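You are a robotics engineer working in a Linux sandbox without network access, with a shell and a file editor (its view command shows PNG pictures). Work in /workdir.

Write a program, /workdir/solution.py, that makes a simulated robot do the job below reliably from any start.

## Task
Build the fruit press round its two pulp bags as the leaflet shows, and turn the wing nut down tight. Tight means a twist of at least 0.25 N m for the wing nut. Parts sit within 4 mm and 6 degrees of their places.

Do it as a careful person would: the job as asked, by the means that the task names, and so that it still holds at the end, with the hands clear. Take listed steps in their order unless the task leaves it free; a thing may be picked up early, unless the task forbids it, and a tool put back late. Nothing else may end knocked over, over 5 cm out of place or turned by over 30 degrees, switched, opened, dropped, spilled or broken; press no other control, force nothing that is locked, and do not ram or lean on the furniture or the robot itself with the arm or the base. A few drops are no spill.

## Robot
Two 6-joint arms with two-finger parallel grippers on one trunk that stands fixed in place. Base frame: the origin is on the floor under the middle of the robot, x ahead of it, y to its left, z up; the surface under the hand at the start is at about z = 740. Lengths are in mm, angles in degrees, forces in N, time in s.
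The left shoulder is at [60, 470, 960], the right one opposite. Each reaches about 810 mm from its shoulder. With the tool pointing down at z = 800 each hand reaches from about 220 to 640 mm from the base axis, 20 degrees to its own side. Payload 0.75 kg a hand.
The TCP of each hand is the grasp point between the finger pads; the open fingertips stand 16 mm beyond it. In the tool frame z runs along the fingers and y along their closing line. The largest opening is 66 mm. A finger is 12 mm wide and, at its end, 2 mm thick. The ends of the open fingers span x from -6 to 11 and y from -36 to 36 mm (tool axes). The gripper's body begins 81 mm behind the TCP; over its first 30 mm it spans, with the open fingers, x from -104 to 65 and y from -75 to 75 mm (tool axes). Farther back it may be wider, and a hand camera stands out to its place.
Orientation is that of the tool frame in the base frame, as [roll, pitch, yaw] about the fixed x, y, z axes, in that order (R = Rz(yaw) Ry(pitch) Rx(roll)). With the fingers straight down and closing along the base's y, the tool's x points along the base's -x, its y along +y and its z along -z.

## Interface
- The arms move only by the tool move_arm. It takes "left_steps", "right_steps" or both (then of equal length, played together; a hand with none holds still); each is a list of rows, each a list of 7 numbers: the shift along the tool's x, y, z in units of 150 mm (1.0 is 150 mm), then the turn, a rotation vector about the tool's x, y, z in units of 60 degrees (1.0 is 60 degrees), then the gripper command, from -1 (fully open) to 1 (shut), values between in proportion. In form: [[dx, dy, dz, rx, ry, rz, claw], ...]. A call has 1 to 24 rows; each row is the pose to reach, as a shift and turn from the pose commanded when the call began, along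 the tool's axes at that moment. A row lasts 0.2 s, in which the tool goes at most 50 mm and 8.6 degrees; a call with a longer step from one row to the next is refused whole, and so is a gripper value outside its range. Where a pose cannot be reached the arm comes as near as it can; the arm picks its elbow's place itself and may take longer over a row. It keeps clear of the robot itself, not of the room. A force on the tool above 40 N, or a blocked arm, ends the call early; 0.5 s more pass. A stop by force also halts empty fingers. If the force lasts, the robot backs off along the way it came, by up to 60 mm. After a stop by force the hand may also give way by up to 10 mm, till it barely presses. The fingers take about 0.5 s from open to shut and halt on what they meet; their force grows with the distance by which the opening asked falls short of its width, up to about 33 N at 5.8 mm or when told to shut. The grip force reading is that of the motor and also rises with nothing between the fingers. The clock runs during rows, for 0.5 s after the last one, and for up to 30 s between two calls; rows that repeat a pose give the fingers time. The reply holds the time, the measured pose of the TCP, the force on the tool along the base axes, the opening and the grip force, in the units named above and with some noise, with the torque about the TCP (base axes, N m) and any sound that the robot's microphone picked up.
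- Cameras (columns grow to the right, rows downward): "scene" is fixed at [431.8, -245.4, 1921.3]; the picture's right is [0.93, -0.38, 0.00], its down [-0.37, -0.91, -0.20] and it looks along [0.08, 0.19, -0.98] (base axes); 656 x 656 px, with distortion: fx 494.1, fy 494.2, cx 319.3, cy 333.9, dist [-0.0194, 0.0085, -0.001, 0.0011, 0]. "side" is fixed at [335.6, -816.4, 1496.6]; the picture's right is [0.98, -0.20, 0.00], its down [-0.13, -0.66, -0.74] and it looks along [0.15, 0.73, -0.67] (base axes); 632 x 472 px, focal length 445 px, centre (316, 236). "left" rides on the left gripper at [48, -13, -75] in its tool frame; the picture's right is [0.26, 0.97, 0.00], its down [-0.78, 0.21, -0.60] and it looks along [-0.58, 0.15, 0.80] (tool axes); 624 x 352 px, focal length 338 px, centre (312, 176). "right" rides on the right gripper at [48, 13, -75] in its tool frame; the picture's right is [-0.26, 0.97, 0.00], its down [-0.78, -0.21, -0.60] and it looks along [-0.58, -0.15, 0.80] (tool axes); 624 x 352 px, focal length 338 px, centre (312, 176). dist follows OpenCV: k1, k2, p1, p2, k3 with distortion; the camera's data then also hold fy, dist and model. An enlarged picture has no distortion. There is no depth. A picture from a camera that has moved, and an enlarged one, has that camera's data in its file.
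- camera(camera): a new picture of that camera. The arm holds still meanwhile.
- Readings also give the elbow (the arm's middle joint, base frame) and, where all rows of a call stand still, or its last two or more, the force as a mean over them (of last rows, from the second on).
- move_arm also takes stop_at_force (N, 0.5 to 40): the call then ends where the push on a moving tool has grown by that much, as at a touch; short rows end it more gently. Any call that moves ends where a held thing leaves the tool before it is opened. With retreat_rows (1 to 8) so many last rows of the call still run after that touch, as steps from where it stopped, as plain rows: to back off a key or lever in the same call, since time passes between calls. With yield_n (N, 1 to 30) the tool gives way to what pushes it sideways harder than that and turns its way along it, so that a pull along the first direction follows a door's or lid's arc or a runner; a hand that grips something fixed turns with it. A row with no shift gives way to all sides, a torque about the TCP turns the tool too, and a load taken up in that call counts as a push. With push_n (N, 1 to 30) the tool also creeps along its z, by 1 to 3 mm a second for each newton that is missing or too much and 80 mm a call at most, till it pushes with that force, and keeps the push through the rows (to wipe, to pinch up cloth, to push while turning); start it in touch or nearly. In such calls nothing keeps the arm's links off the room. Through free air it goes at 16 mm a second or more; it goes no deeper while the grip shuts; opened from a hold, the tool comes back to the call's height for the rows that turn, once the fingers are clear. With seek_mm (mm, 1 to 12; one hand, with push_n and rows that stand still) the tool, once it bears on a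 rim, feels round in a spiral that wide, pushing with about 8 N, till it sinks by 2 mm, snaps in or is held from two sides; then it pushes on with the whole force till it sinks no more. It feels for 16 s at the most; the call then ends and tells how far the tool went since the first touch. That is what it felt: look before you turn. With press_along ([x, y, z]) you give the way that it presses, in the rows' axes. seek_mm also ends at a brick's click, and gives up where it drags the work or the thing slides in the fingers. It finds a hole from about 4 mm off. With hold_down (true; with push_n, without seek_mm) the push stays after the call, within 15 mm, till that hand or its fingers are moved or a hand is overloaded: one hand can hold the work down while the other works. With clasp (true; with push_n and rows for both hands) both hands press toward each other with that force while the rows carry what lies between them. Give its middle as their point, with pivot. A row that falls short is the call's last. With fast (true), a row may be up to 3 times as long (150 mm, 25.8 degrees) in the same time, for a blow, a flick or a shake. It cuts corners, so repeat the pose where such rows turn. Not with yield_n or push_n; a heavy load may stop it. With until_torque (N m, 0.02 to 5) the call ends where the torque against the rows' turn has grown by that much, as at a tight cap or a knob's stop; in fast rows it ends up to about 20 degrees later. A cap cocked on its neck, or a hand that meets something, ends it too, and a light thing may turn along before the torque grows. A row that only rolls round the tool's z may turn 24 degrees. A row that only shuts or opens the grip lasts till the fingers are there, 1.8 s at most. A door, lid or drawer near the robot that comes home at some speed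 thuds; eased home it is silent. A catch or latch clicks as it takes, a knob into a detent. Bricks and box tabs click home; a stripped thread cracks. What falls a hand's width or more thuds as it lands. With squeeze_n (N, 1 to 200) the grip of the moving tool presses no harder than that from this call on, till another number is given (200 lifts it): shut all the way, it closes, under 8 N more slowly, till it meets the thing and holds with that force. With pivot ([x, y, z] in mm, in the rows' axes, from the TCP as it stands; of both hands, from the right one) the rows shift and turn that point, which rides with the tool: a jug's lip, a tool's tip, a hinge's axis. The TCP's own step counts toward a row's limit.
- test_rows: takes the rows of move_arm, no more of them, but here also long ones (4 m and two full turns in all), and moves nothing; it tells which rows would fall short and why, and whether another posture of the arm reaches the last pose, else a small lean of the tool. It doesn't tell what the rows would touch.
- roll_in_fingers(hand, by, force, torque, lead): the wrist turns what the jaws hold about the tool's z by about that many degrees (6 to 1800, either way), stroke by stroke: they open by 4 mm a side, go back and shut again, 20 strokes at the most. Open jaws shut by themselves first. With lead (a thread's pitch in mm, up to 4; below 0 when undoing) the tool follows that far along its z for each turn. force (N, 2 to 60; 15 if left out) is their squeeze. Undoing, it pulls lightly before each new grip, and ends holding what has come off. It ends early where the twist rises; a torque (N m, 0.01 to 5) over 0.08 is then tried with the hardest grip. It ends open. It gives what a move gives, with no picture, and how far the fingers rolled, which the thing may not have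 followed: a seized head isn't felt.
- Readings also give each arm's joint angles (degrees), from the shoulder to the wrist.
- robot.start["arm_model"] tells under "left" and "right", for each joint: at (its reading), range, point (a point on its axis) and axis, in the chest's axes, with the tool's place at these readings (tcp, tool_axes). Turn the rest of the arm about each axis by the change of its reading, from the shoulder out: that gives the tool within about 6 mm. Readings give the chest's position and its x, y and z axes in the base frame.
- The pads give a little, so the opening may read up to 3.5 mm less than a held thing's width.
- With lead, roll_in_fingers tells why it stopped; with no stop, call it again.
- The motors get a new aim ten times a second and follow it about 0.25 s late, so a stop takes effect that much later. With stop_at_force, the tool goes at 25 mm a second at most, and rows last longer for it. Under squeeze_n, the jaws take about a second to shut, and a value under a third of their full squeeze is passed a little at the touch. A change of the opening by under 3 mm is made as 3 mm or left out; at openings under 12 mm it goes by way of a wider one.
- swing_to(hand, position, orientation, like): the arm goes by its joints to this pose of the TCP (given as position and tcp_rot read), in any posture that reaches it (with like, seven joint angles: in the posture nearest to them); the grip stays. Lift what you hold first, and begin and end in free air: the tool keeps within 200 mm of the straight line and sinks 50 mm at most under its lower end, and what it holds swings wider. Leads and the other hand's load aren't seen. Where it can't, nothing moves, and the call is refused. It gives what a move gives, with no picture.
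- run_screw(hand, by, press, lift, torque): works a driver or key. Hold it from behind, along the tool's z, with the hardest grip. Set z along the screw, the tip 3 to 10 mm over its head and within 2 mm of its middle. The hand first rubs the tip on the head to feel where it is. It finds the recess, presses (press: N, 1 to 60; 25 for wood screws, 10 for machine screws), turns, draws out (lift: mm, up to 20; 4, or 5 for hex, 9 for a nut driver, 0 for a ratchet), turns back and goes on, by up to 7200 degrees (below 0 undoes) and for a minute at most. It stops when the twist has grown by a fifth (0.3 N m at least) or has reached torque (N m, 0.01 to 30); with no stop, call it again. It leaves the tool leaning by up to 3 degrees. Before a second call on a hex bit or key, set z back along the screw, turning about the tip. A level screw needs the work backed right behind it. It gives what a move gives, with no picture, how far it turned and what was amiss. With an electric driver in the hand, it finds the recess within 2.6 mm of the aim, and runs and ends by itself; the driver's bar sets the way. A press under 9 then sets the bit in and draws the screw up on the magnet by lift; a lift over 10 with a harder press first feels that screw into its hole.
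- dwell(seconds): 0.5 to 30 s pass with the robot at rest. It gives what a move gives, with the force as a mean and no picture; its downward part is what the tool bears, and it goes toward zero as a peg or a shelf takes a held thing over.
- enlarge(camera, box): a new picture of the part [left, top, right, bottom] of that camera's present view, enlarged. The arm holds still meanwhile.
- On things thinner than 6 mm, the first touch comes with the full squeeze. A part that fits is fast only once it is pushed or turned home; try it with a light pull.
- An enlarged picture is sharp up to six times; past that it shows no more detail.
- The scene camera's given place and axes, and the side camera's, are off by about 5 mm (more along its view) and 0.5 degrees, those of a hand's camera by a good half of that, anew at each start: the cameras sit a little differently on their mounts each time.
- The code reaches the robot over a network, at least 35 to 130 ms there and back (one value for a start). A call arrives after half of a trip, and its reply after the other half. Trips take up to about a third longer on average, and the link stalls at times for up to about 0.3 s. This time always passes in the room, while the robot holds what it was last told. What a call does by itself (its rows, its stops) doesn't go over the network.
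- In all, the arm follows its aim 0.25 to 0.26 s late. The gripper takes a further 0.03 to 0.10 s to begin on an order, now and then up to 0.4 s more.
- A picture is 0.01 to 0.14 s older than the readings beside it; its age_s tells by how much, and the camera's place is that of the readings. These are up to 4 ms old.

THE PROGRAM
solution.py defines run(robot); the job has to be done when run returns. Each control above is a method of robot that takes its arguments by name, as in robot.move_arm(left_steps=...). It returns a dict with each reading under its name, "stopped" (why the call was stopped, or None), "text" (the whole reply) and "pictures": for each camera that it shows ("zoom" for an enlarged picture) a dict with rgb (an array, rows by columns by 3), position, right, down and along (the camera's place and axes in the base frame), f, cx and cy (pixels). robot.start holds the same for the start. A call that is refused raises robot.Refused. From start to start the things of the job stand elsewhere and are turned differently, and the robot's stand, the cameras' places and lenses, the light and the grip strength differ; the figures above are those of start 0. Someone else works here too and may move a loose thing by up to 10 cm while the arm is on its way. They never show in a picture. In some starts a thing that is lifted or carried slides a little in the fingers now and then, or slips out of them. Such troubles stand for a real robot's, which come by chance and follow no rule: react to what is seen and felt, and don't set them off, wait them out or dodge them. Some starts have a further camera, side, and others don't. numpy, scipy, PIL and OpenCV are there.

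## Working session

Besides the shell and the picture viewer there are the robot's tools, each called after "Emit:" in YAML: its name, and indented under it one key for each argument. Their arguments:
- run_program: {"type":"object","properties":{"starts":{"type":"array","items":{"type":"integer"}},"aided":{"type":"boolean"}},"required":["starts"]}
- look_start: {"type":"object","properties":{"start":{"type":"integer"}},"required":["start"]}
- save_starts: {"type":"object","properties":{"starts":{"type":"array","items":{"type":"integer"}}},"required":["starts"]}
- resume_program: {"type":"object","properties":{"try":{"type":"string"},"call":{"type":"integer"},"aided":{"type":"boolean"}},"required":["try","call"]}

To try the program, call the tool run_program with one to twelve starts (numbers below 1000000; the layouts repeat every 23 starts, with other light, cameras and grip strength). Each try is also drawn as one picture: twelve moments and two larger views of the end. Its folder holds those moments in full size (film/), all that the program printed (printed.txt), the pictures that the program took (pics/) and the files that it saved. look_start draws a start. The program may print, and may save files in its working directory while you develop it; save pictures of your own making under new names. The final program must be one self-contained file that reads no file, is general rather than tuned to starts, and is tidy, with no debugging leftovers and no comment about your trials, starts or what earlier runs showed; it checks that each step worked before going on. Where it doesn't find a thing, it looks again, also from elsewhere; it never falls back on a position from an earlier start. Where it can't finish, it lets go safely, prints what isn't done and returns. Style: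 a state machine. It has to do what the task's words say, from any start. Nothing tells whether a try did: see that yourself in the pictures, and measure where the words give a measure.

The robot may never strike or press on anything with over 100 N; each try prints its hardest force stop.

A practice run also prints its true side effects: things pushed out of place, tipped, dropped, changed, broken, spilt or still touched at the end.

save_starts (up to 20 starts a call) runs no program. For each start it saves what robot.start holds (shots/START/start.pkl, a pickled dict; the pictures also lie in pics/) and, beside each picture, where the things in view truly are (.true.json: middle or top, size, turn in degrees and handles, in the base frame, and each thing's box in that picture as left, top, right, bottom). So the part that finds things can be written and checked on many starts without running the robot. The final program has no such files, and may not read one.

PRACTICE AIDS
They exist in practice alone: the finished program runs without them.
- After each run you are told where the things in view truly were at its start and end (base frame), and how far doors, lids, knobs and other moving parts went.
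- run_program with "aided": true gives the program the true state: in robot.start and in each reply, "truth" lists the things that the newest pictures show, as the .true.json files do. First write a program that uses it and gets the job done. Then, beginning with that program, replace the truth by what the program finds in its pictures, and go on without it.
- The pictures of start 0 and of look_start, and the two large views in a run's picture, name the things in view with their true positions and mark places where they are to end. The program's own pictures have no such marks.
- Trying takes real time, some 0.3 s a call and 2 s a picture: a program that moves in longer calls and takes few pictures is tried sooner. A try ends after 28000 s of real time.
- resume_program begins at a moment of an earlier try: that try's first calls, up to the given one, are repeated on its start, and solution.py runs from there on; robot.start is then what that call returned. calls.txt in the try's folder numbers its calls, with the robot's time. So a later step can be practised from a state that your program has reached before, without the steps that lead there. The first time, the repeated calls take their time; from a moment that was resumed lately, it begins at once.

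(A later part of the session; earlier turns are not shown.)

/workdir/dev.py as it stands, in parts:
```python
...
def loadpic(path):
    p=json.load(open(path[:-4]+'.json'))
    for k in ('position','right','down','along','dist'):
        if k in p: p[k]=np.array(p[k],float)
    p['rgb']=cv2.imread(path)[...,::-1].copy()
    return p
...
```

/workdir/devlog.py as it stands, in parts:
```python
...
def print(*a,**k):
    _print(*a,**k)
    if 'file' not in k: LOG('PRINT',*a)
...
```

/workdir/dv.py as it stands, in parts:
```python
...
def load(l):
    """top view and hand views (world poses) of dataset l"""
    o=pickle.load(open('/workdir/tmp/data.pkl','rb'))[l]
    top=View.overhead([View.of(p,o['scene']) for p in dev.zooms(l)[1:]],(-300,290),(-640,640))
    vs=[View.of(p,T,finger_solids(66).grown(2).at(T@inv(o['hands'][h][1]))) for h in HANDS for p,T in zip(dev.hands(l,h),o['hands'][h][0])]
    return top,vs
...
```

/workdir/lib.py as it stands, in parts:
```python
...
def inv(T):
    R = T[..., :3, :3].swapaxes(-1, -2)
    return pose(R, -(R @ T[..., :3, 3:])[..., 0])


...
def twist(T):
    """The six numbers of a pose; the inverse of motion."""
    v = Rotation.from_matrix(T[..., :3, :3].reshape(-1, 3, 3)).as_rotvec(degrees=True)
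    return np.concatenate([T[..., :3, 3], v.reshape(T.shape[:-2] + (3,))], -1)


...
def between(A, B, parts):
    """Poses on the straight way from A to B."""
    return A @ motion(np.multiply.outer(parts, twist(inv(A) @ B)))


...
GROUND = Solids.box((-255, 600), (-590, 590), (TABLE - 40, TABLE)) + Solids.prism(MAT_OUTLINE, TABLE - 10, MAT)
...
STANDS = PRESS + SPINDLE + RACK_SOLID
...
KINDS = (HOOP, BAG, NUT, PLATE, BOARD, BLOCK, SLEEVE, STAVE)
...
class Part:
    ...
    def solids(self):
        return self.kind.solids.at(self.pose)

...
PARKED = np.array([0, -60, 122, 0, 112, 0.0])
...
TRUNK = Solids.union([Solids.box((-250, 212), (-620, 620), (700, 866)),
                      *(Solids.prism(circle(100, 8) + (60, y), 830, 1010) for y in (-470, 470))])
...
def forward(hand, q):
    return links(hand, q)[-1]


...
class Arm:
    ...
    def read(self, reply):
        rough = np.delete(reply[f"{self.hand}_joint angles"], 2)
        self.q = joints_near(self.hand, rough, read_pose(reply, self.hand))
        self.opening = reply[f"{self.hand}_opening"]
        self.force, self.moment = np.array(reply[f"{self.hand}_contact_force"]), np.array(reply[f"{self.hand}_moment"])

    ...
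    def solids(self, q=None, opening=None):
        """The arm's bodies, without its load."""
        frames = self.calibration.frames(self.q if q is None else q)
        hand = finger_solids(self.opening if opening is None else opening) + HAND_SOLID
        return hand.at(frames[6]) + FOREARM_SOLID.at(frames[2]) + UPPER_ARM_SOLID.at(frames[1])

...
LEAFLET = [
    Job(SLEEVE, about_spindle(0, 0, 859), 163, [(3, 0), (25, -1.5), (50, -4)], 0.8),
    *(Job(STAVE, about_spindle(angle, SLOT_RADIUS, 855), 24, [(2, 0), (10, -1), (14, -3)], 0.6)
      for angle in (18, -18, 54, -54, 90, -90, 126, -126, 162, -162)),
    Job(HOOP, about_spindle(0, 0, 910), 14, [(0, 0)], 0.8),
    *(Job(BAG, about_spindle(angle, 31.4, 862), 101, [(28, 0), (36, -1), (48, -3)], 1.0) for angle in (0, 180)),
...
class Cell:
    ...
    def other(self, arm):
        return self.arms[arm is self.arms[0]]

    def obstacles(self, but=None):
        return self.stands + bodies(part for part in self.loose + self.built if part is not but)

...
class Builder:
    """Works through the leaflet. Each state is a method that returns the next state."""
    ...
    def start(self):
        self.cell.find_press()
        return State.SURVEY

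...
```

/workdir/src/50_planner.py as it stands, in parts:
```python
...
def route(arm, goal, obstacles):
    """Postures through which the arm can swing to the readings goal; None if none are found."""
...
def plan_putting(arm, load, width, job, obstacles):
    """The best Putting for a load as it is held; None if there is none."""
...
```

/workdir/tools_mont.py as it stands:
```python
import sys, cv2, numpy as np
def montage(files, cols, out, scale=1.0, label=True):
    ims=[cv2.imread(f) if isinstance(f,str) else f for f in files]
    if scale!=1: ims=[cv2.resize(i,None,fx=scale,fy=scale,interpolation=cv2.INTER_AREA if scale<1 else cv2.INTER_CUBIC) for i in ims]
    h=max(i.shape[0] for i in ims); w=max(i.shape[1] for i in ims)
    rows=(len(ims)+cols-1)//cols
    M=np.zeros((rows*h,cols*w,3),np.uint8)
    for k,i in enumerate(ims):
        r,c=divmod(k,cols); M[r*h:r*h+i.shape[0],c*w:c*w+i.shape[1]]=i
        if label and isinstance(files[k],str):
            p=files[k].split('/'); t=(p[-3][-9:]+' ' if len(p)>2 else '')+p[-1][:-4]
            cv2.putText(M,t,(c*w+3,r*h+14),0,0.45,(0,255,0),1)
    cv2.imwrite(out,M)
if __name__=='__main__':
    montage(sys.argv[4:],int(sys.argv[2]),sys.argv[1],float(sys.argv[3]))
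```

```bash
cd /workdir; cat > lg <<'E'
#!/bin/bash
# lg run start from to : compact log
awk -v a=${3:-0} -v b=${4:-99999} '{c=substr($2,2)+0; if(c>=a&&c<=b) print}' /workdir/runs/$(printf %03d $1)_start$2/log.txt | sed -E 's/ u[0-9]+ +/ /; s/\[ +/[/g; s/ +/ /g; s/\. / /g; s/\.\]/]/g; s/, /,/g' | cut -c1-${W:-230}
E
chmod +x lg; ./lg 15 0 58 135; tail -1 runs/015_start0/log.txt
```

```text
56s c58 swing r [0 -60 122 0 112 0] err [-0.4 -0.4 -0 -0.1 0.2 0 ]
56s c58 cam 22 none
56s c58 survey hoo[-158,234,762]q72 bag[70,-408,796]q59 bag[106,-192,796]q71 nut[-62,-458,757]q71 pla[-86,-210,759]q78 boa[-212,-385,763]q67 boa[6,-194,764]q64 blo[-95,-315,764]q64 blo[-209,62,792]q44 sle[-165,-155,792]q58 sta[60,
56s c58 cal left [-0.1 -0.3 0.1 0.4 1.2 8.7] [-0.6 2.8 -3.5 0.5 0.1 0 ]
56s c58 cal right [0.1 -0.2 0.2 -0.7 -0.5 -0.1] [-0.9 -0.4 3.7 0.1 -0.1 -0 ]
56s c58 CHOOSE sleeve 
56s c58 PICK sleeve take sleeve[-165 -155 792] right w19 pad[0 0 30] dir[-0.82,0.47,-0.34] q[23 54 76 51 103 -141] way[0 0 70] score 8.6 skew 0
70s c59 jaws r 29 -> 28.9 force 0.0
73s c60 swing r [23 45 78 52 108 -135] err [0.1 -0.2 0.1 -0.6 0 0.2]
74s c61 glide r 1mm miss [-0.5 -0.8 -0.8] F [-4 -2 2] open 28.9
74s c62 fit1 take sleeve q0.00 views [24] d [0 0 -0 0 0 0] at [-164.9 -155.4 792.4]
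76s c63 glide r 35mm miss [-1.7 -1.5 -0.6] F [-7 -3 3] open 28.9
76s c64 fit2 take sleeve q0.84 views [24,25] d [2.6 -0.6 0.8 1 1.7 -0 ] at [-162.3 -156 793.2]
78s c65 glide r 33mm miss [-1.3 -1.1 0.2] F [-8 -3 3] open 28.9
79s c66 glide r 2mm miss [0.2 -1.3 0.8] F [-9 -4 3] open 28.9
80s c67 jaws r 0 -> 18.1 force 32.9
82s c68 glide r 66mm miss [-1.4 -1.1 -3.7] F [8 2 -5] open 18.1
82s c69 fit3 <genexpr> sleeve q0.61 views [26] d [0.2 1.7 -1.3 0.7 -10.9 -0.9] at [-167.1 -154.5 860.9]
82s c69 fit4 <genexpr> sleeve q0.62 views [26] d [0.8 0.8 -1 0.5 -11 -0.5] at [-166.6 -155.1 860.7]
82s c69 CARRY sleeve 
82s c69 PUT sleeve put [0 0 859] drop 3 q[30 40 47 55 67 -70] in[[-27.0,20.0,10.0],[-54.0,39.0,20.0]] back[0 -69 14] score 1.7
84s c70 swing r [37 33 54 53 61 -66] err [0.1 0.1 -0.3 0.4 0.2 0.2]
85s c71 jaws l 66 -> 65.9 force 0.1
88s c72 swing l [26 35 65 84 57 91] err [0 -0.2 0.1 -0.3 -0.1 0.3]
89s c73 glide l 3mm miss [-0.5 0.3 2.3] F [-10 5 -1] open 65.9
90s c74 glide r 7mm miss [-0.8 0.7 5.4] F [-8 -4 -4] open 18.1
90s c75 cam 27 q0.85 n207 [0.8 1.1 -0.1] [-0.02,-0.09,0.05]
90s c76 cam 28 none
90s c76 fit5 measure_load sleeve q0.50 views [27,28] d [0.2 -0.4 1.2 0.4 -2.6 -0.4] at [-53.5 42.7 1054.2]
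92s c77 glide r 71mm miss [-1.2 -1.5 1.4] F [-13 -6 -4] open 18.1
92s c78 cam 29 q0.85 n200 [0.1 0.3 0.2] [0.02,-0.01,0.02]
92s c79 cam 30 none
92s c79 fit6 measure_load sleeve q0.52 views [29,30] d [0.1 0.2 1.3 0.9 1.9 -1.2] at [0.2 -0.8 1030 ]
93s c80 glide r 6mm miss [-1.6 -0.6 -1.6] F [1 2 4] open 18.1
94s c81 glide r 1mm miss [-0.9 -0.2 -2.5] F [-12 -7 -4] open 18.1
95s c82 glide r 1mm miss [-0.2 -0.1 -1.2] F [-14 -7 -5] open 18.1
97s c83 glide r* 8mm miss [1.6 0.8 6.5] F [9 4 3] open 17.8
98s c84 glide r* 14mm miss [1.5 1.6 0.7] F [-14 -8 -4] open 17.8
98s c85 cam 31 q0.85 n201 [0.4 0.2 0.4] [0.04,0.0,0.0]
98s c86 cam 32 none
98s c86 fit7 measure_load sleeve q0.51 views [31,32] d [-1.3 -0.1 1.9 0.4 -0.8 -0.6] at [3.2 4.5 1030.8]
99s c87 glide r 7mm miss [0.2 1.9 -1.1] F [10 7 0] open 17.8
100s c88 glide r 1mm miss [0.1 0.2 -2 ] F [1 1 -4] open 17.8
101s c89 glide r 2mm miss [-0.4 1.4 -0.1] F [9 6 -0] open 17.8
102s c90 glide r 2mm miss [1.5 -0.9 -1.3] F [9 5 -1] open 17.8
103s c91 glide r 1mm miss [1.3 -0.9 -0.3] F [18 9 2] open 17.8
105s c92 glide r* 16mm miss [1.3 -0.2 -0.4] F [18 8 3] open 17.8
107s c93 glide r* 32mm miss [9.1 -5.6 5.8] F [7 1 4] open 17.8
108s c94 glide r* 52mm miss [0.5 0.3 0.3] F [-14 -7 -4] open 17.8
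108s c95 cam 33 q0.84 n201 [0.1 0.1 0.2] [0.02,0.01,0.0]
108s c96 cam 34 none
108s c96 fit8 measure_load sleeve q0.48 views [33,34] d [-1.3 -0.7 1.3 -1 -2.1 1.4] at [0.9 3.5 1030 ]
110s c97 glide r 7mm miss [1.6 -0.2 -3 ] F [12 7 1] open 17.8
111s c98 glide r 3mm miss [1.3 0.3 -0.6] F [17 10 3] open 17.8
112s c99 glide r 4mm miss [0.7 1.5 3 ] F [-13 -7 -4] open 17.8
113s c100 glide r 1mm miss [0.8 1.2 2.3] F [15 8 3] open 17.8
114s c101 glide r 3mm miss [-0.4 -0.2 -0.8] F [18 10 3] open 17.8
115s c102 glide r* 16mm miss [-0.5 0.9 -0.2] F [16 9 3] open 17.8
117s c103 glide r* 34mm miss [5.7 -4.2 3.9] F [3 -0 3] open 17.8
119s c104 glide r* 43mm miss [12.2 -12.2 -0.5] F [4 -2 4] open 17.8
121s c105 glide r* 36mm miss [12.2 -12.1 0.5] F [4 -2 2] open 17.8
123s c106 glide r* 41mm miss [11.7 -12.3 -3.1] F [-4 -6 1] open 17.8
125s c107 jaws r 24 -> 23.7 force 0.0
127s c108 glide r 71mm miss [-1.5 -0.9 -0.3] F [11 4 -4] open 23.7
127s c108 CHECK sleeve 
127s c109 cam 35 q0.85 n178 [0.2 0.1 0.1] [0.04,-0.0,-0.01]
127s c110 cam 36 none
127s c111 cam 37 q0.86 n250 [0 -0 0.3] [0.0,-0.0,-0.05]
127s c111 fit9 inspect sleeve q0.35 views [35,36,37] d [1.7 0.5 3.4 -2.2 -0.4 0.8] at [1.7 0.5 862.4]
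127s c111 CHOOSE stave 
127s c111 PICK stave take stave[-243 -200 787] right w30 pad[3 -0 43] dir[0.08,-0.5,-0.86] q[57 23 110 160 -71 -40] way[-12 52 45] score 8.5 skew 0
131s c112 jaws r 40 -> 39.6 force 0.0
132s c113 swing r [22 24 75 65 60 -98] err [-0.1 0.1 -0.2 0.1 0.1 0.2]
135s c114 swing r [42 24 87 114 -11 -69] err [-0 -0.4 -0.2 1.1 0.1 -0.6]
137s c115 swing r [62 24 98 163 -83 -40] err [0 0.5 0 0.1 0.2 0.2]
137s c115 swing r [62 24 98 163 -83 -40] err [0 0.5 0 0.1 0.2 0.2]
138s c116 glide r 3mm miss [-1.2 0.1 -0.3] F [1 1 -5] open 39.6
138s c117 fit10 take stave q0.25 views [38] d [-1.7 2.9 -2.2 0.5 -0 -0.1] at [-245.1 -196.6 785.1]
139s c118 glide r 35mm miss [0.2 -0.1 0.6] F [4 8 -2] open 39.6
139s c119 fit11 take stave q0.22 views [38,39] d [0.9 -1.5 1.4 -0.4 -2.2 -1.6] at [-242.5 -201 788.7]
139s c119 PRINT PICK: the stave is not where it was
139s c119 RECOVER stave 
139s c119 SURVEY stave 
142s c120 swing l [0 -60 122 0 112 0] err [-0.6 -0.5 -0.2 0.2 0.2 -0.6]
145s c121 swing r [30 -19 113 81 18 -20] err [0.3 -0.2 -0.2 0.2 -0.1 0.4]
148s c122 swing r [0 -60 122 0 112 0] err [0.7 -0.4 -0.3 -0.1 -0.3 1 ]
148s c122 swing r [0 -60 122 0 112 0] err [0.7 -0.4 -0.3 -0.1 -0.3 1 ]
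148s c130 cam top q0.82 n486 [-0.1 -0.2 -0.1] [-0.01,0.0,-0.0]
151s c131 swing l [29 -27 114 -32 81 -31] err [0.1 0.5 -0 -0 0.4 -0 ]
152s c132 swing l [59 7 106 -64 49 -61] err [0.2 0.1 0.2 -0.2 0.1 0.3]
152s c132 swing l [59 7 106 -64 49 -61] err [0.2 0.1 0.2 -0.2 0.1 0.3]
153s c133 glide l 5mm miss [0.1 0 -1.6] F [-5 6 -0] open 65.9
153s c134 cam 48 q0.81 n274 [-0.2 -0.2 0.1] [-0.05,0.01,0.03]
155s c135 swing l [32 8 104 -15 31 -104] err [0 -0.2 0 0.3 0.1 -0.4]
364s c316 u49 {'swing_to': 249, 'enlarge': 53, 'move_arm': 434, 'camera': 93}
```

```bash
cd /workdir && for s in 3 5 8 13; do ./lg 15 $s | grep -B4 "PRINT PUT"; echo; done; cat > fv.py <<'E'
import sys,cv2,numpy as np
# fv.py run start n n n ... : fit overlays in rows up to 1500 px
out=sys.argv[1]; ims=[]
for a in sys.argv[2:]:
    if ':' in a: d='/workdir/runs/%03d_start%s'%(int(a.split(':')[0]),a.split(':')[1]); continue
    if a[0]=='p':
        import glob; fs=sorted(glob.glob(d+'/pics/*.png')); fs=[f for f in fs if not f.split('/')[-1].startswith('000')]; im=cv2.imread(fs[int(a[1:])-1]); ims.append(cv2.resize(im,(im.shape[1]*300//im.shape[0],300),interpolation=cv2.INTER_AREA)); continue
    lo,hi=(a.split('-')*2)[:2]
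    for n in range(int(lo),int(hi)+1):
        im=cv2.imread(d+'/fits/%03d.jpg'%n)
        if im is not None: ims+=np.split(im,im.shape[1]//300,1)
rows=[[]]
for im in ims:
    if sum(i.shape[1] for i in rows[-1])+im.shape[1]>1600: rows.append([])
    rows[-1].append(im)
rows=[np.hstack(r) for r in rows]; W=max(r.shape[1] for r in rows)
cv2.imwrite(f'/workdir/tmp/{out}.png',np.vstack([np.pad(r,((0,0),(0,W-r.shape[1]),(0,0))) for r in rows]))
E
python fv.py a 15:0 1-6
```

```text
127s c105 fit10 <genexpr> stave q0.77 views [38] d [2.2 -0.5 2.1 -1.4 5.3 -1.7] at [-10 375.3 879.4]
127s c105 fit11 <genexpr> stave q0.77 views [38] d [2.4 -1 2.4 -1.6 4.7 -1.6] at [-10.4 374.9 879 ]
127s c105 CARRY stave 
127s c105 PUT stave put [57 18 855] drop 2 q[25 43 73 -117 -43 86] in[[0.0,0.0,35.0],[0.0,0.0,70.0]] back[-18 65 19] score 4.8
127s c105 PRINT PUT: the left arm refused a move: it found no way there; nothing moved

81s c69 fit3 <genexpr> stave q0.80 views [26] d [0.7 -0.3 -1.3 0.1 2.8 -0.2] at [-194 60.4 826.4]
81s c69 fit4 <genexpr> stave q0.82 views [26] d [0 -0.5 0.1 -0.2 2.3 -0.5] at [-193.6 60.5 826.6]
81s c69 CARRY stave 
81s c69 PUT stave put [57 18 855] drop 14 q[43 52 78 40 -49 -29] in[[-13.0,-9.0,47.0],[-29.0,-21.0,109.0]] back[-71 -23 56] score -0.3
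81s c69 PRINT PUT: the right arm refused a move: it found no way there; nothing moved

192s c162 fit21 <genexpr> stave q0.77 views [53] d [-0.6 -0.3 0.1 -0.3 1.9 0.1] at [-115.3 305.9 872.2]
192s c162 fit22 <genexpr> stave q0.77 views [53] d [-1.8 -0.6 -0.4 0.1 2.3 -0.3] at [-115.5 305.1 872 ]
192s c162 CARRY stave 
192s c162 PUT stave put [35 48 855] drop 2 q[35 30 74 -1 43 -4] in[[27.0,20.0,10.0],[54.0,39.0,20.0]] back[0 0 70] score 4.7
192s c162 PRINT PUT: the left arm refused a move: it found no way there; nothing moved

101s c81 fit8 <genexpr> nut q0.80 views [29] d [-0.1 0.3 -0.4 -0.3 0.6 -0.1] at [-246 8.9 921.5]
101s c81 CARRY nut 
101s c81 PUT nut put [0 0 992] drop 0 q[53 51 82 43 -87 140] in[[0.0,0.0,35.0],[0.0,0.0,70.0]] back[-69 -0 -12] score 4.6
104s c82 swing r [0 -60 122 0 112 0] err [-0.9 -0.6 -0 -0 -0 -0.5]
104s c82 PRINT PUT: the left arm refused a move: it found no way there; nothing moved
```

View /workdir/tmp/a.png

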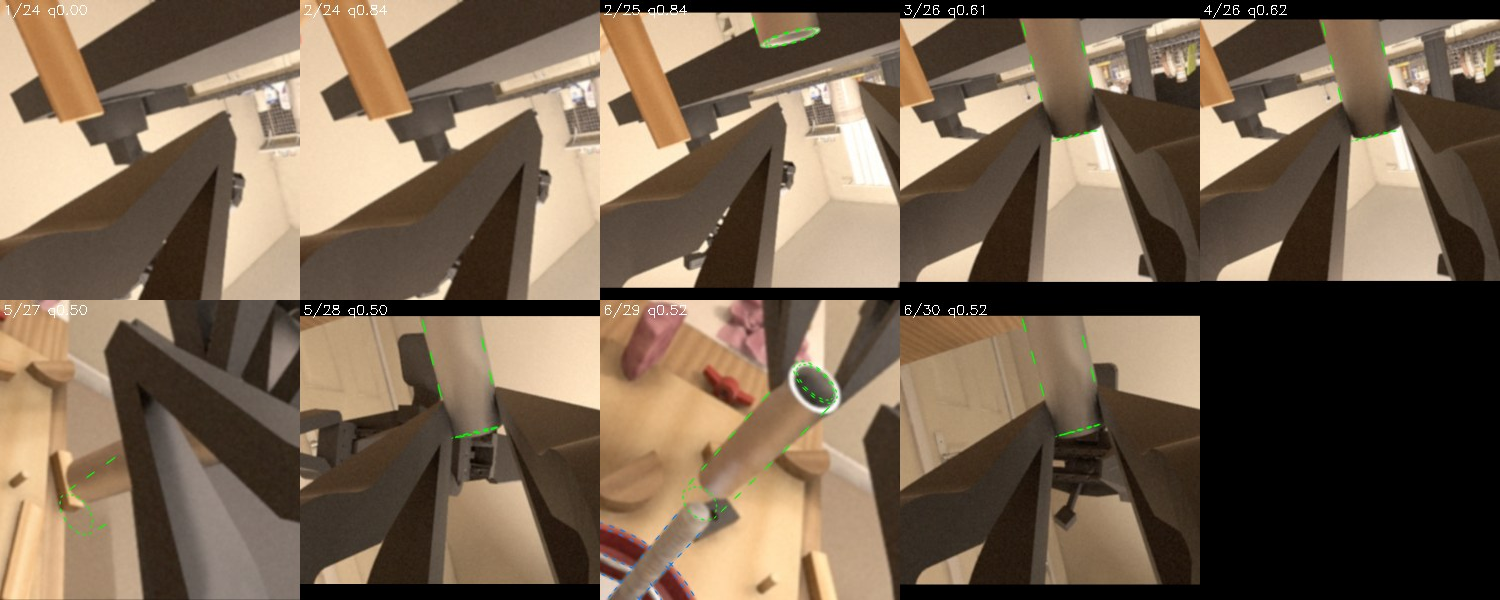

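```bash
cd /workdir && cat >> devlog.py <<'E'
KIND={k.name:k for k in KINDS}
def restore(b,s):
    c=b.cell; P=lambda ps:[Part(KIND[n],np.array(T),q) for n,T,q in ps]
    c.loose,c.built,c.scene=P(s['loose']),P(s['built']),s['scene']; c.stands=STANDS+TRUNK.at(s['arms'][0]['cal']['base'])
    for a,t in zip(c.arms,s['arms']):
        a.aim,a.q,a.claw,a.opening,a.width=t['aim'],t['q'],t['claw'],t['opening'],t['width']; a.calibration.__dict__.update(t['cal']); a.slack.__dict__.update(t['slack']); a.slack.weight=float(a.slack.weight)
        a.load=t['load'] and P([t['load']])[0]
        if a.load: b.arm=a
E
cat > off.py <<'E'
"""offline access to a run: from off import *; b=at(run,start,call)"""
import pickle,os,glob,warnings; warnings.simplefilter('ignore')
from dv import *
exec(open('/workdir/devlog.py').read().split('KIND={')[1].join(['KIND={','']))
def folder(r,s): return '/workdir/runs/%03d_start%d'%(r,s)
def states(r,s): return pickle.load(open(folder(r,s)+'/states.pkl','rb'))
def data(r,s): return pickle.load(open(folder(r,s)+'/data.pkl','rb'))
def pic(r,s,i):
    fs=[f for f in sorted(glob.glob(folder(r,s)+'/pics/*.png'),key=lambda f:int(f.split('/')[-1].split('_')[0])) if not f.split('/')[-1].startswith('000')]; return dev.loadpic(fs[i-1])
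def at(r,s,call=None,state=None):
    class R: start=dev.start(s if s<40 else s%23)
    b=Builder(R()); S=states(r,s); k=[k for k in S if (call is None or k[0]<=call) and (state is None or k[1]==state)][-1]; restore(b,S[k]); return b
E
cat > tmp/a2.py <<'E'
from off import *
for s,job in ((3,1),(5,1),(8,3),(13,-1)):
    b=at(15,s,None,'PUT'); c=b.cell; a=b.arm; o=c.other(a)
    if s==13: o.q=PARKED
    p=plan_putting(a,a.load,a.width,LEAFLET[job],c.obstacles())
    r=route(a,p.way_in.q[-1],c.obstacles()+GROUND+o.solids())
    way=forward(a.hand,np.linspace(a.q,r[0],9))[:,:3,3]
    print(s,a.hand,a.q.round(),[q.round() for q in r],'dev',np.linalg.norm(way-np.linspace(way[0],way[-1],9),axis=1).max().round(),'z',way[:,2].round(),'other',o.q.round())
for s in (0,3,5,8,11,13):
    for e in data(15,s)['servo']:
        if e['op']=='swing' and e['kind']: print(s,e['hand'],e['kind'],e['q0'].round(),e['want'].round())
E
./py tmp/a2.py
```

```text
3 left [ 20.  15. 121. -82.  43. 118.] [array([  25.,   37.,   69., -125.,  -47.,   97.])] dev 92.0 z [896. 904. 916. 929. 941. 952. 958. 961. 960.] other [44. 27. 71. 56. 35. 45.]
5 right [  55.   43.   66.    7.   71. -148.] [array([ 43.,  17.,  89.,  45., -44., -35.]), array([ 43.,  33.,  89.,  45., -44., -35.])] dev 122.0 z [ 842.  865.  900.  945.  996. 1050. 1103. 1152. 1193.] other [  1. -60. 122.   0. 112.   1.]
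8 left [ 32.   5. 115. 144. -68. -72.] [array([ 28.,  19.,  62.,   4.,  51., -12.]), array([ 28.,  35.,  62.,   4.,  51., -12.])] dev 189.0 z [ 936.  987. 1052. 1114. 1158. 1175. 1169. 1151. 1136.] other [36. 51. 49. 72. 35. 99.]
13 left [25. 41. 98. 86. 98. 57.] [array([39., 14., 90., 65.,  8., 96.]), array([ 53.,  42.,  83.,  44., -81., 135.])] dev 81.0 z [ 934.  928.  926.  932.  947.  971. 1006. 1051. 1105.] other [  0. -60. 122.   0. 112.   0.]
0 right sleeve [  22.   47.   76.   53.  110. -135.] [ 37.  33.  54.  53.  61. -66.]
0 left stave [  45.   52.   42.   44.  111. -126.] [ 35.  22.  34.  33.  56. -55.]
0 left stave [ 35.  21.  34.  33.  56. -55.] [ 35.  50.  34.  33.  56. -55.]
0 left stave [ 21.  33.  90.  -2.  87. -11.] [ 67.  23.  98. -48.  39. -19.]
0 right stave [43. 36. 69. 44. 90.  4.] [ 23.   6.  95. 111.  53.  48.]
0 right stave [ 23.   6.  95. 111.  53.  49.] [ 23.  34.  95. 111.  53.  48.]
0 right stave [ 50.  29.  95.  21.  43. 134.] [ 51.  27.  80.  18.  61. 155.]
0 left stave [ 50.  36. 114. 148.  63. -77.] [ 43.  31. 117. 143.  53. -74.]
0 left stave [ 43.  31. 117. 143.  53. -74.] [  3.  18.  72.  77.  60. -37.]
0 left stave [  3.  18.  72.  77.  59. -36.] [ 21.  24.  56.  27.  62. -23.]
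0 left stave [ 21.  24.  56.  28.  62. -22.] [ 39.  31.  40. -22.  64.  -9.]
0 left stave [  3.  18.  72.  77.  59. -36.] [ 39.  31.  40. -22.  64.  -9.]
0 left stave [ 39.  31.  40. -22.  64.  -9.] [37. 41. 50. -0. 60. -6.]
3 left sleeve [ 56.  36. 103. -34. -39.  19.] [  25.   34.   45. -128.  -74.  112.]
8 left stave [ -4.  31.  90. -15.  57.  92.] [ -4.  23.  90. -15.  57.  92.]
8 left stave [ -4.  23.  90. -15.  57.  92.] [22. 34. 81. 91. 49. 69.]
8 left stave [-21.  26. 111.  55.  48.  74.] [46. 14. 60. 39. 70. 93.]
8 left stave [46. 14. 60. 39. 71. 93.] [46. 42. 60. 39. 70. 93.]
8 right stave [ 29.  49.  79.  86.  98. -34.] [ 29.  33.  79.  86.  98. -34.]
8 right stave [ 29.  33.  79.  86.  98. -34.] [36. 23. 78. 97. 33. 68.]
8 right stave [36. 22. 78. 97. 33. 67.] [36. 39. 78. 97. 33. 68.]
11 right bag [-7. 47. 64. 50. 84. 66.] [-7. 39. 64. 50. 84. 66.]
11 right bag [-7. 39. 64. 50. 84. 66.] [ 21.  43.  47.  49.  74. 102.]
11 right nut [ 13.  36.  93.  -7. 101. 171.] [ 56.  43.  32. -40.  75.  55.]
13 right nut [46. 25. 96. -2. 49. 22.] [46. 17. 96. -2. 49. 22.]
13 right nut [45. 18. 96. -2. 49. 22.] [59. 31. 79. 25. 35. -3.]
```

```bash
cd /workdir && cat > tmp/a2.py <<'E'
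from off import *
def devi(h,a,b):
    T=forward(h,np.linspace(a,b,11)); S=between(T[0],T[-1],np.linspace(0,1,11)); d=twist(inv(S)@T)
    return np.linalg.norm(d[:,:3],axis=1).max().round(),np.linalg.norm(d[:,3:],axis=1).max().round(),np.linalg.norm(twist(inv(T[0])@T[-1])[3:]).round()
seen=set()
for r,ss in ((14,(0,3)),(15,(0,3,5,8,11,13))):
  for s in ss:
    for e in data(r,s)['servo']:
        k=tuple(e['want'].round(1))
        if e['op']=='swing' and e['q0'][4]*e['want'][4]<0 and k not in seen: print(s,e['hand'],e['kind'],e['q0'].round(),e['want'].round(),devi(e['hand'],e['q0'],e['want']))
        seen.add(k)
for h,a,b in (('left',[20,15,121,-82,43,118],[25,37,69,-125,-47,97]),('right',[55,43,66,7,71,-148],[43,17,89,45,-44,-35]),('left',[32,5,115,144,-68,-72],[30,12,88,74,-8,-42]),('left',[25,41,98,86,98,57],[39,14,90,65,8,96])): print(devi(h,np.array(a,float),np.array(b,float)))
E
./py tmp/a2.py; ./lg 15 3 70 101; python fv.py a 15:3 1-9
```

```text
0 right None [ 22.  24.  75.  65.  60. -98.] [ 42.  24.  87. 114. -11. -69.] (np.float64(56.0), np.float64(6.0), np.float64(88.0))
0 right None [ 59.  23. 105. 162. -76. -40.] [ 30. -19. 113.  81.  18. -20.] (np.float64(122.0), np.float64(22.0), np.float64(105.0))
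3 left None [ 26. -16. 118. -17.  34.   7.] [ 52.  37. 114. -36. -44.  15.] (np.float64(81.0), np.float64(8.0), np.float64(62.0))
3 left None [  18.   36.   83. -115.  -62.   71.] [ 27.  19. 127. -87.  44. 132.] (np.float64(87.0), np.float64(11.0), np.float64(126.0))
8 left None [ 23.  18. 102.  38.  53. -37.] [ 24.   4. 113.  92.  -8. -56.] (np.float64(54.0), np.float64(10.0), np.float64(69.0))
(np.float64(92.0), np.float64(9.0), np.float64(111.0))
(np.float64(123.0), np.float64(180.0), np.float64(173.0))
(np.float64(65.0), np.float64(12.0), np.float64(84.0))
(np.float64(81.0), np.float64(18.0), np.float64(81.0))
85s c70 fit3 <genexpr> sleeve q0.46 views [26] d [0.3 0.6 -0.8 -0.9 -9.5 1.5] at [-162.5 -157.4 865.8]
85s c70 fit4 <genexpr> sleeve q0.48 views [26] d [1.9 0.6 0.3 -0.1 -9.8 0.6] at [-162.5 -158.6 866.2]
85s c70 CARRY sleeve 
85s c70 PUT sleeve put [0 0 859] drop 3 q[25 32 61 -123 -66 99] in[[0.0,0.0,35.0],[0.0,0.0,70.0]] back[-0 69 13] score 1.6
88s c71 swing l [25 34 45 -128 -74 112] err [-0.4 0.1 -0.3 0.1 -0.4 -0.3]
89s c72 jaws r 66 -> 66.0 force 0.0
92s c73 swing r [43 27 71 57 35 45] err [0.1 -0.1 -0.1 0.2 0.3 0 ]
93s c74 glide r 2mm miss [-0.2 -0.9 2.3] F [-6 -6 -1] open 66.0
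94s c75 glide l 5mm miss [0.8 1.2 0.8] F [-11 5 -5] open 18.4
94s c76 cam 27 none
94s c77 cam 28 q0.87 n210 [0.6 0.6 -0.3] [0.09,-0.1,-0.05]
94s c78 cam 29 q0.86 n197 [-0.2 0 -0.2] [-0.0,0.01,0.05]
94s c78 fit5 measure_load sleeve q0.55 views [27,28,29] d [-4.7 0.3 7.2 -0.9 -3 0.9] at [0.5 -9.2 1101.5]
96s c79 glide l 71mm miss [-0.3 -0.3 -0.3] F [11 -5 -0] open 18.4
96s c80 cam 30 none
96s c81 cam 31 q0.85 n207 [0.3 0.3 -0.1] [0.06,-0.06,-0.05]
96s c82 cam 32 q0.84 n192 [-0.2 0 -0.1] [-0.0,0.01,0.03]
96s c82 fit6 measure_load sleeve q0.51 views [30,31,32] d [0.4 -0.2 0.1 0.1 0.9 -0.4] at [-1.7 -0.1 1029.5]
98s c83 glide l 4mm miss [-1 -1.6 0.3] F [8 -4 0] open 18.4
99s c84 glide l 1mm miss [-0.4 -1.2 0.5] F [4 -2 -1] open 18.4
100s c85 glide l 1mm miss [-0.6 -0.1 -0.4] F [11 -5 0] open 18.4
102s c86 glide l* 14mm miss [0.2 -1.1 1.6] F [1 0 2] open 18.4
104s c87 glide l* 36mm miss [5 5.3 3.2] F [1 1 2] open 18.4
106s c88 glide l* 39mm miss [12 11.8 2.1] F [2 2 3] open 18.4
108s c89 glide l* 37mm miss [11.7 12.4 2.5] F [1 4 3] open 18.4
110s c90 glide l* 37mm miss [11.4 12.1 3 ] F [2 2 3] open 18.4
111s c91 jaws l 24 -> 24.1 force 0.0
113s c92 glide l 71mm miss [1.4 1.2 -2.5] F [9 -3 -3] open 24.1
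113s c92 CHECK sleeve 
113s c93 cam 33 q0.67 n114 [-0.1 -0.1 0.3] [-0.04,-0.09,0.04]
113s c94 cam 34 q0.87 n166 [0.3 0.4 -0.2] [0.05,-0.07,-0.02]
113s c95 cam 35 q0.85 n218 [-0.2 -0 -0.3] [-0.01,0.01,-0.03]
113s c95 fit7 inspect sleeve q0.24 views [33,34,35] d [1.5 -0.6 5.6 -1.8 0.9 -0.3] at [1.5 -0.6 864.6]
113s c95 CHOOSE stave 
113s c95 PICK stave take stave[3 384 813] left w10 pad[0 0 -0] dir[0.62,0.46,-0.64] q[18 27 120 -95 39 133] way[-53 -39 25] score 11.9 skew 0
117s c96 jaws l 20 -> 20.4 force 0.0
120s c97 swing l [27 19 127 -87 44 132] err [-0.1 -0.2 0.2 0.2 -0.3 -0.3]
121s c98 glide l 1mm miss [-1.6 -0.1 -0.5] F [-2 1 2] open 20.4
121s c99 fit8 take stave q0.78 views [36] d [-5.2 -3 -0.4 0.1 -0.3 -1.2] at [-2.3 381.1 812.6]
122s c100 glide l 30mm miss [-2 0.1 -2.1] F [-5 1 4] open 20.4
122s c101 fit9 take stave q0.77 views [36,37] d [-8.4 -7.1 -1.3 0.3 -0.5 1.8] at [-10.7 374 811.3]
```

View /workdir/tmp/a.png

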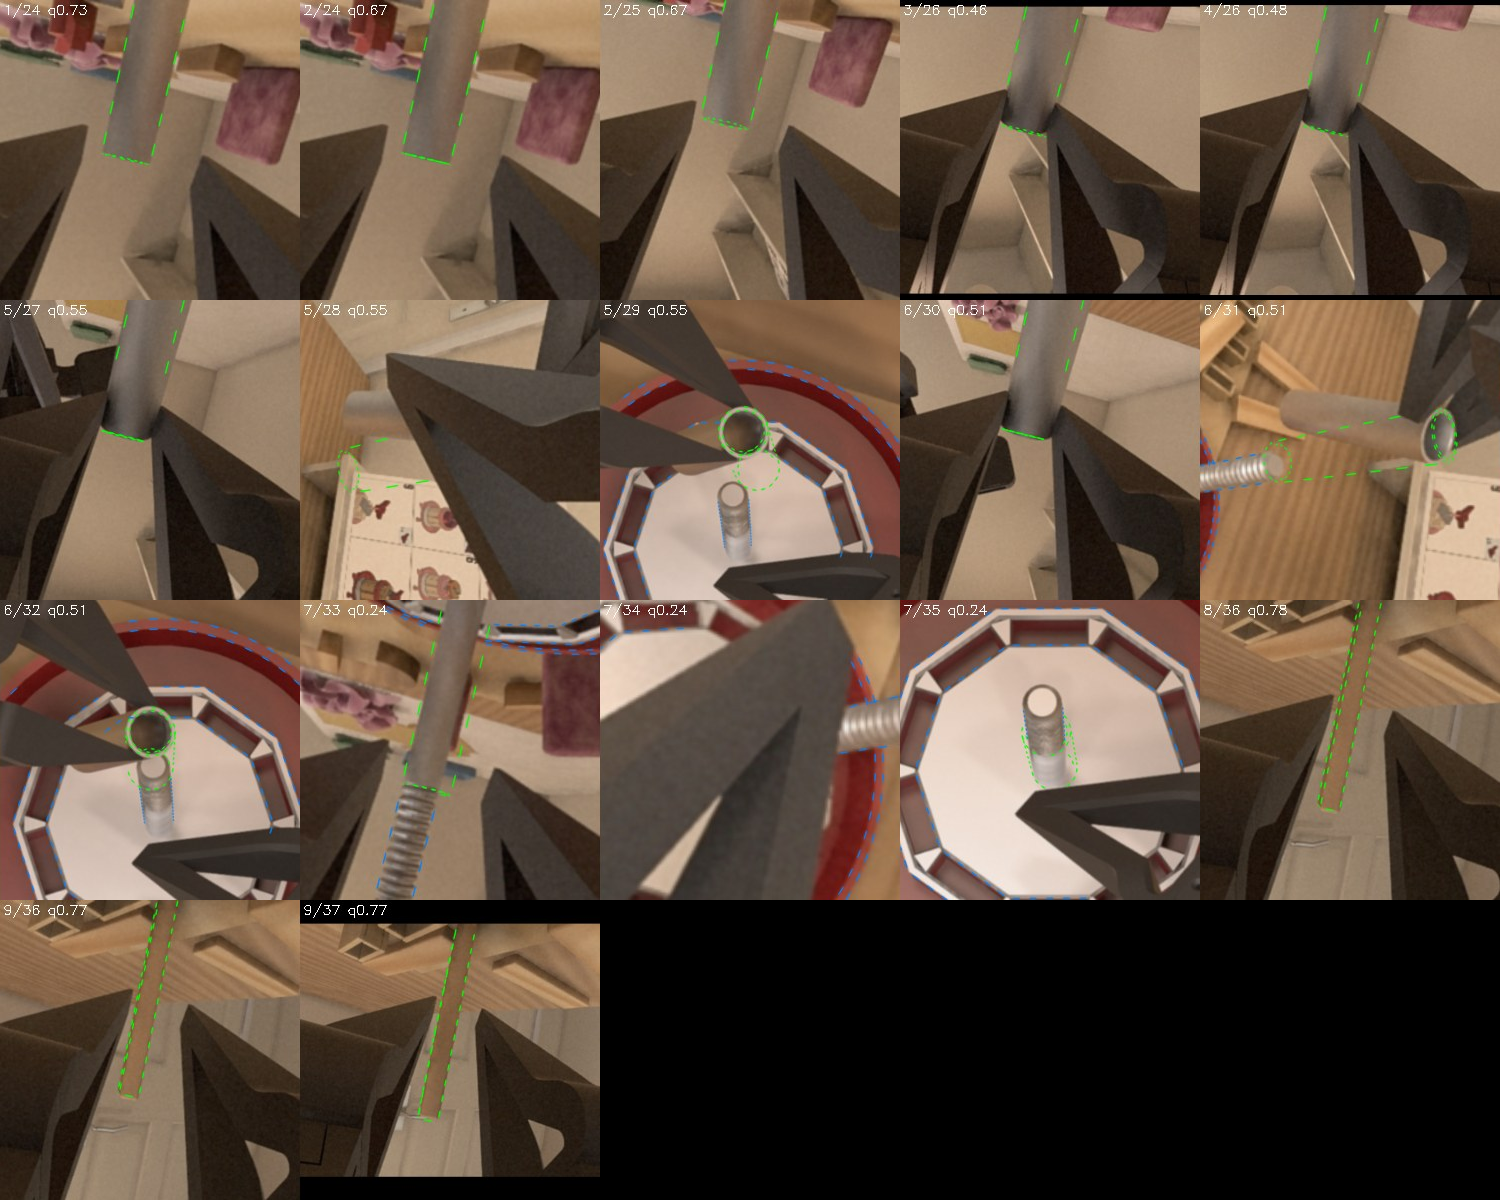

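```bash
cd /workdir && ./lg 15 8 59 162 | grep -v "cam \|swing\|CARRY\|CHOOSE" | cut -c1-175; python fv.py a 15:8 5-7 12-18
```

```text
59s c60 survey hoo[-125,251,761]q71 bag[87,-214,796]q73 bag[132,-315,794]q63 nut[-200,-411,767]q68 pla[-91,-306,759]q78 boa[-65,-227,764]q80 boa[7,-366,764]q70 blo[-199,-54,76
59s c60 cal left [-0.2 0.3 -0.7 2 0.5 1.2] [-4.3 1.4 0.8 0 -0 0 ]
59s c60 cal right [0.2 0 -0.1 -2.7 -0.3 3.1] [-0.7 -0.3 -1.8 0 0.1 0.1]
59s c60 PICK stave take stave[9 513 755] left w10 pad[0 0 52] dir[0.05,0.18,-0.98] q[-4 38 93 -16 46 95] way[-3 -35 61] score 11.7 skew 0
75s c61 jaws l 20 -> 20.2 force 0.0
79s c63 glide l 0mm miss [-0 0.4 0.2] F [-7 0 1] open 20.2
79s c64 fit1 take stave q0.80 views [24] d [-2.1 0.5 0.2 0.2 1.5 -0.4] at [7.1 513.8 754.8]
80s c65 glide l 35mm miss [-0.2 1.5 1 ] F [-8 -0 2] open 20.2
80s c66 fit2 take stave q0.82 views [24,25] d [-0.1 -0.1 0.5 0.4 0.2 0.1] at [7 513.7 755.4]
82s c67 glide l 35mm miss [1 0.1 0.5] F [-8 -0 2] open 20.2
83s c68 jaws l 0 -> 8.8 force 33.0
85s c69 glide l 70mm miss [-0.7 -0.4 0.3] F [2 0 -5] open 8.8
85s c70 fit3 <genexpr> stave q0.55 views [26] d [0.2 0.1 -0.4 0.7 3.8 0.6] at [7.7 513.7 823.1]
85s c70 fit4 <genexpr> stave q0.56 views [26] d [0.6 0.9 -0.6 0.6 3.9 1 ] at [8.6 513.3 823.8]
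85s c70 PUT stave put [57 18 855] drop 2 q[22 41 84 98 50 57] in[[0.0,0.0,35.0],[0.0,0.0,70.0]] back[0 0 70] score 4.8
90s c73 jaws r 66 -> 66.1 force 0.1
95s c76 glide r 2mm miss [0 0 4.5] F [-9 -7 2] open 66.1
96s c77 glide l 2mm miss [0.1 0.3 -0.4] F [3 -2 -4] open 8.8
96s c80 fit5 measure_load stave q0.75 views [27,28,29] d [1.3 -1.5 -0.5 0.4 -2.7 -1.1] at [55.6 21 957.9]
99s c81 glide l 69mm miss [0.8 -0.3 2.5] F [1 -1 2] open 8.8
99s c84 fit6 measure_load stave q0.71 views [30,31,32] d [-0.5 0.2 0.2 0.5 0.1 -0.1] at [56.1 17.9 888.3]
101s c85 glide l 4mm miss [-0.2 -1.1 1.2] F [-8 3 2] open 8.8
102s c86 glide l 1mm miss [0.6 -1.1 1.5] F [-1 -0 2] open 8.8
103s c87 glide l 1mm miss [0.2 -0.8 0.6] F [2 -1 -2] open 8.8
104s c88 glide l 1mm miss [0.1 -0.1 0.3] F [3 -2 -2] open 8.8
105s c89 glide l* 12mm miss [0.4 -1.8 3.9] F [-3 -0 4] open 8.8
106s c90 glide l* 13mm miss [-0.6 -1.4 0.9] F [-5 1 4] open 8.8
108s c91 jaws l 15 -> 14.8 force 0.1
110s c92 glide l 68mm miss [0.3 -0.5 -1.8] F [0 -0 -5] open 14.8
110s c92 CHECK stave 
110s c95 fit7 inspect stave q0.73 views [33,34,35] d [-1.3 -0.7 -2 0.2 -0.3 1.5] at [55.4 17.7 853 ]
110s c95 PICK stave take stave[-29 436 757] left w30 pad[0 -0 25] dir[0.36,-0.51,-0.78] q[-20 36 110 61 42 64] way[-10 22 66] score 6.5 skew 0
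114s c96 jaws l 40 -> 39.8 force 0.1
117s c99 glide l 2mm miss [-0.2 1 0.2] F [2 0 -1] open 39.8
117s c100 fit8 take stave q0.80 views [36] d [-0.7 -0.3 1.3 0.5 0.7 -0.6] at [-29.7 435.8 758 ]
119s c101 glide l 35mm miss [-0.9 -0.6 -0.8] F [-5 -1 2] open 39.8
119s c102 fit9 take stave q0.82 views [36,37] d [-0.5 0.8 -0.1 -1.7 -1.7 0.5] at [-30.3 436.6 758 ]
121s c103 glide l 34mm miss [0.2 -0.3 -1 ] F [-6 -1 6] open 39.8
122s c104 jaws l 0 -> 29.0 force 32.9
124s c105 glide l 72mm miss [1.6 -0.2 1.4] F [0 -0 -5] open 29.0
124s c106 fit10 <genexpr> stave q0.91 views [38] d [0.5 -0.3 -0.8 -0.6 -2.1 -1.5] at [-28.6 438.8 831.6]
124s c106 fit11 <genexpr> stave q0.91 views [38] d [1 -0.3 -1.6 -0.5 -1.9 -1.3] at [-28.5 438.7 831.6]
124s c106 HAND_OVER stave pass take stave[-140 -93 920] right w10 pad[0 0 52] dir[-0.65,0.76,-0.03] q[29 49 77 85 98 -33] way[46 -53 2] score 4.4 skew 0
133s c111 glide l 5mm miss [-0.2 -0.2 -0.1] F [-4 4 -1] open 29.0
134s c112 jaws r 20 -> 20.2 force 0.0
138s c114 glide r 2mm miss [-0 -0.3 -1.3] F [10 3 -5] open 20.2
138s c115 fit12 take stave q0.82 views [39] d [-0.1 -1.9 -2 0.8 0.2 -1.2] at [-141 -94.6 918 ]
140s c116 glide r 35mm miss [-1.1 -0.7 -0.6] F [9 3 -6] open 20.2
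140s c117 fit13 take stave q0.81 views [39,40] d [-1 0.8 -0.3 -0.1 0 0.8] at [-141.9 -93.8 917.7]
142s c118 glide r 36mm miss [0.2 -0.1 -0 ] F [9 4 -5] open 20.2
143s c119 jaws r 0 -> 9.0 force 33.0
144s c120 jaws l 40 -> 40.0 force 0.0
146s c121 glide l 70mm miss [1.4 0.5 -0.5] F [1 -2 -5] open 40.0
147s c122 glide r 0mm miss [-0.4 -0.2 0.1] F [1 0 0] open 8.8
147s c123 fit14 <genexpr> stave q0.72 views [41] d [0.2 1.2 0 0.2 0.5 0.8] at [-142.4 -94 916.9]
147s c123 fit15 <genexpr> stave q0.72 views [41] d [0.3 1.2 0.1 0.1 0.4 0.8] at [-142.3 -94.2 916.9]
147s c123 PUT stave put [57 -18 855] drop 2 q[36 55 51 80 34 88] in[[-27.0,-20.0,10.0],[-54.0,-39.0,20.0]] back[0 0 70] score 4.3
156s c128 jaws l 66 -> 65.9 force 0.2
160s c130 glide l 3mm miss [-1.4 -0.1 0.2] F [-6 5 2] open 65.9
161s c131 glide r 4mm miss [-1.2 -1.8 -3 ] F [-2 -1 -3] open 8.8
161s c134 fit16 measure_load stave q0.75 views [42,43,44] d [-0.3 -0.5 0 0.7 -0 -0.4] at [1.1 -58.3 904.4]
163s c135 glide r 69mm miss [1.3 1 5.7] F [-10 -6 2] open 8.8
163s c138 fit17 measure_load stave q0.69 views [45,46,47] d [-0.8 0.3 0.8 0.1 0.1 -0.4] at [57.5 -17.4 892.7]
165s c139 glide r 9mm miss [-0.4 0.9 1 ] F [2 0 2] open 8.8
166s c140 glide r 2mm miss [1.9 -0.6 0.2] F [3 2 -2] open 8.8
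167s c141 glide r 1mm miss [0 -0.6 -0.3] F [4 3 -1] open 8.8
168s c142 glide r 0mm miss [-0.2 -0.5 -0.2] F [1 2 -2] open 8.8
170s c143 glide r* 16mm miss [-0.9 0.5 0.2] F [-1 -1 2] open 8.8
171s c144 glide r* 6mm miss [-0.4 0.5 4 ] F [-1 -0 4] open 8.8
172s c145 jaws r 15 -> 14.8 force 0.1
174s c146 glide r 68mm miss [-0.1 -0.5 -2.2] F [2 1 -4] open 14.8
174s c146 CHECK stave 
174s c149 fit18 inspect stave q0.78 views [48,49,50] d [-1.1 0.4 -1.5 0 -0.2 1.7] at [55.6 -18 853.5]
174s c149 PICK stave take stave[-113 350 813] left w10 pad[0 0 52] dir[0.23,0.45,-0.87] q[24 9 123 140 -54 -70] way[0 0 70] score 1.8 skew 0
178s c150 jaws l 20 -> 20.5 force 0.1
186s c155 glide l 4mm miss [0.3 -1.4 1.2] F [6 -3 -1] open 20.5
186s c156 fit19 take stave q0.00 views [51] d [0 -0 0 0 0 0] at [-113 349.8 812.6]
187s c157 glide l 39mm miss [-0.7 -0.3 -2.2] F [1 -1 3] open 20.5
187s c158 fit20 take stave q0.68 views [51,52] d [-0.5 -0.3 1.8 1.1 -0.5 -0.5] at [-113.5 349.5 814.4]
189s c159 glide l 33mm miss [-0.7 -0.6 -1.3] F [0 0 2] open 20.5
190s c160 jaws l 0 -> 8.8 force 32.7
192s c161 glide l 71mm miss [-1.1 -0 1.7] F [0 0 -5] open 8.8
192s c162 fit21 <genexpr> stave q0.77 views [53] d [-0.6 -0.3 0.1 -0.3 1.9 0.1] at [-115.3 305.9 872.2]
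192s c162 fit22 <genexpr> stave q0.77 views [53] d [-1.8 -0.6 -0.4 0.1 2.3 -0.3] at [-115.5 305.1 872 ]
192s c162 PUT stave put [35 48 855] drop 2 q[35 30 74 -1 43 -4] in[[27.0,20.0,10.0],[54.0,39.0,20.0]] back[0 0 70] score 4.7
192s c162 PRINT PUT: the left arm refused a move: it found no way there; nothing moved
192s c162 RECOVER stave 
192s c162 FINISH stave 
```

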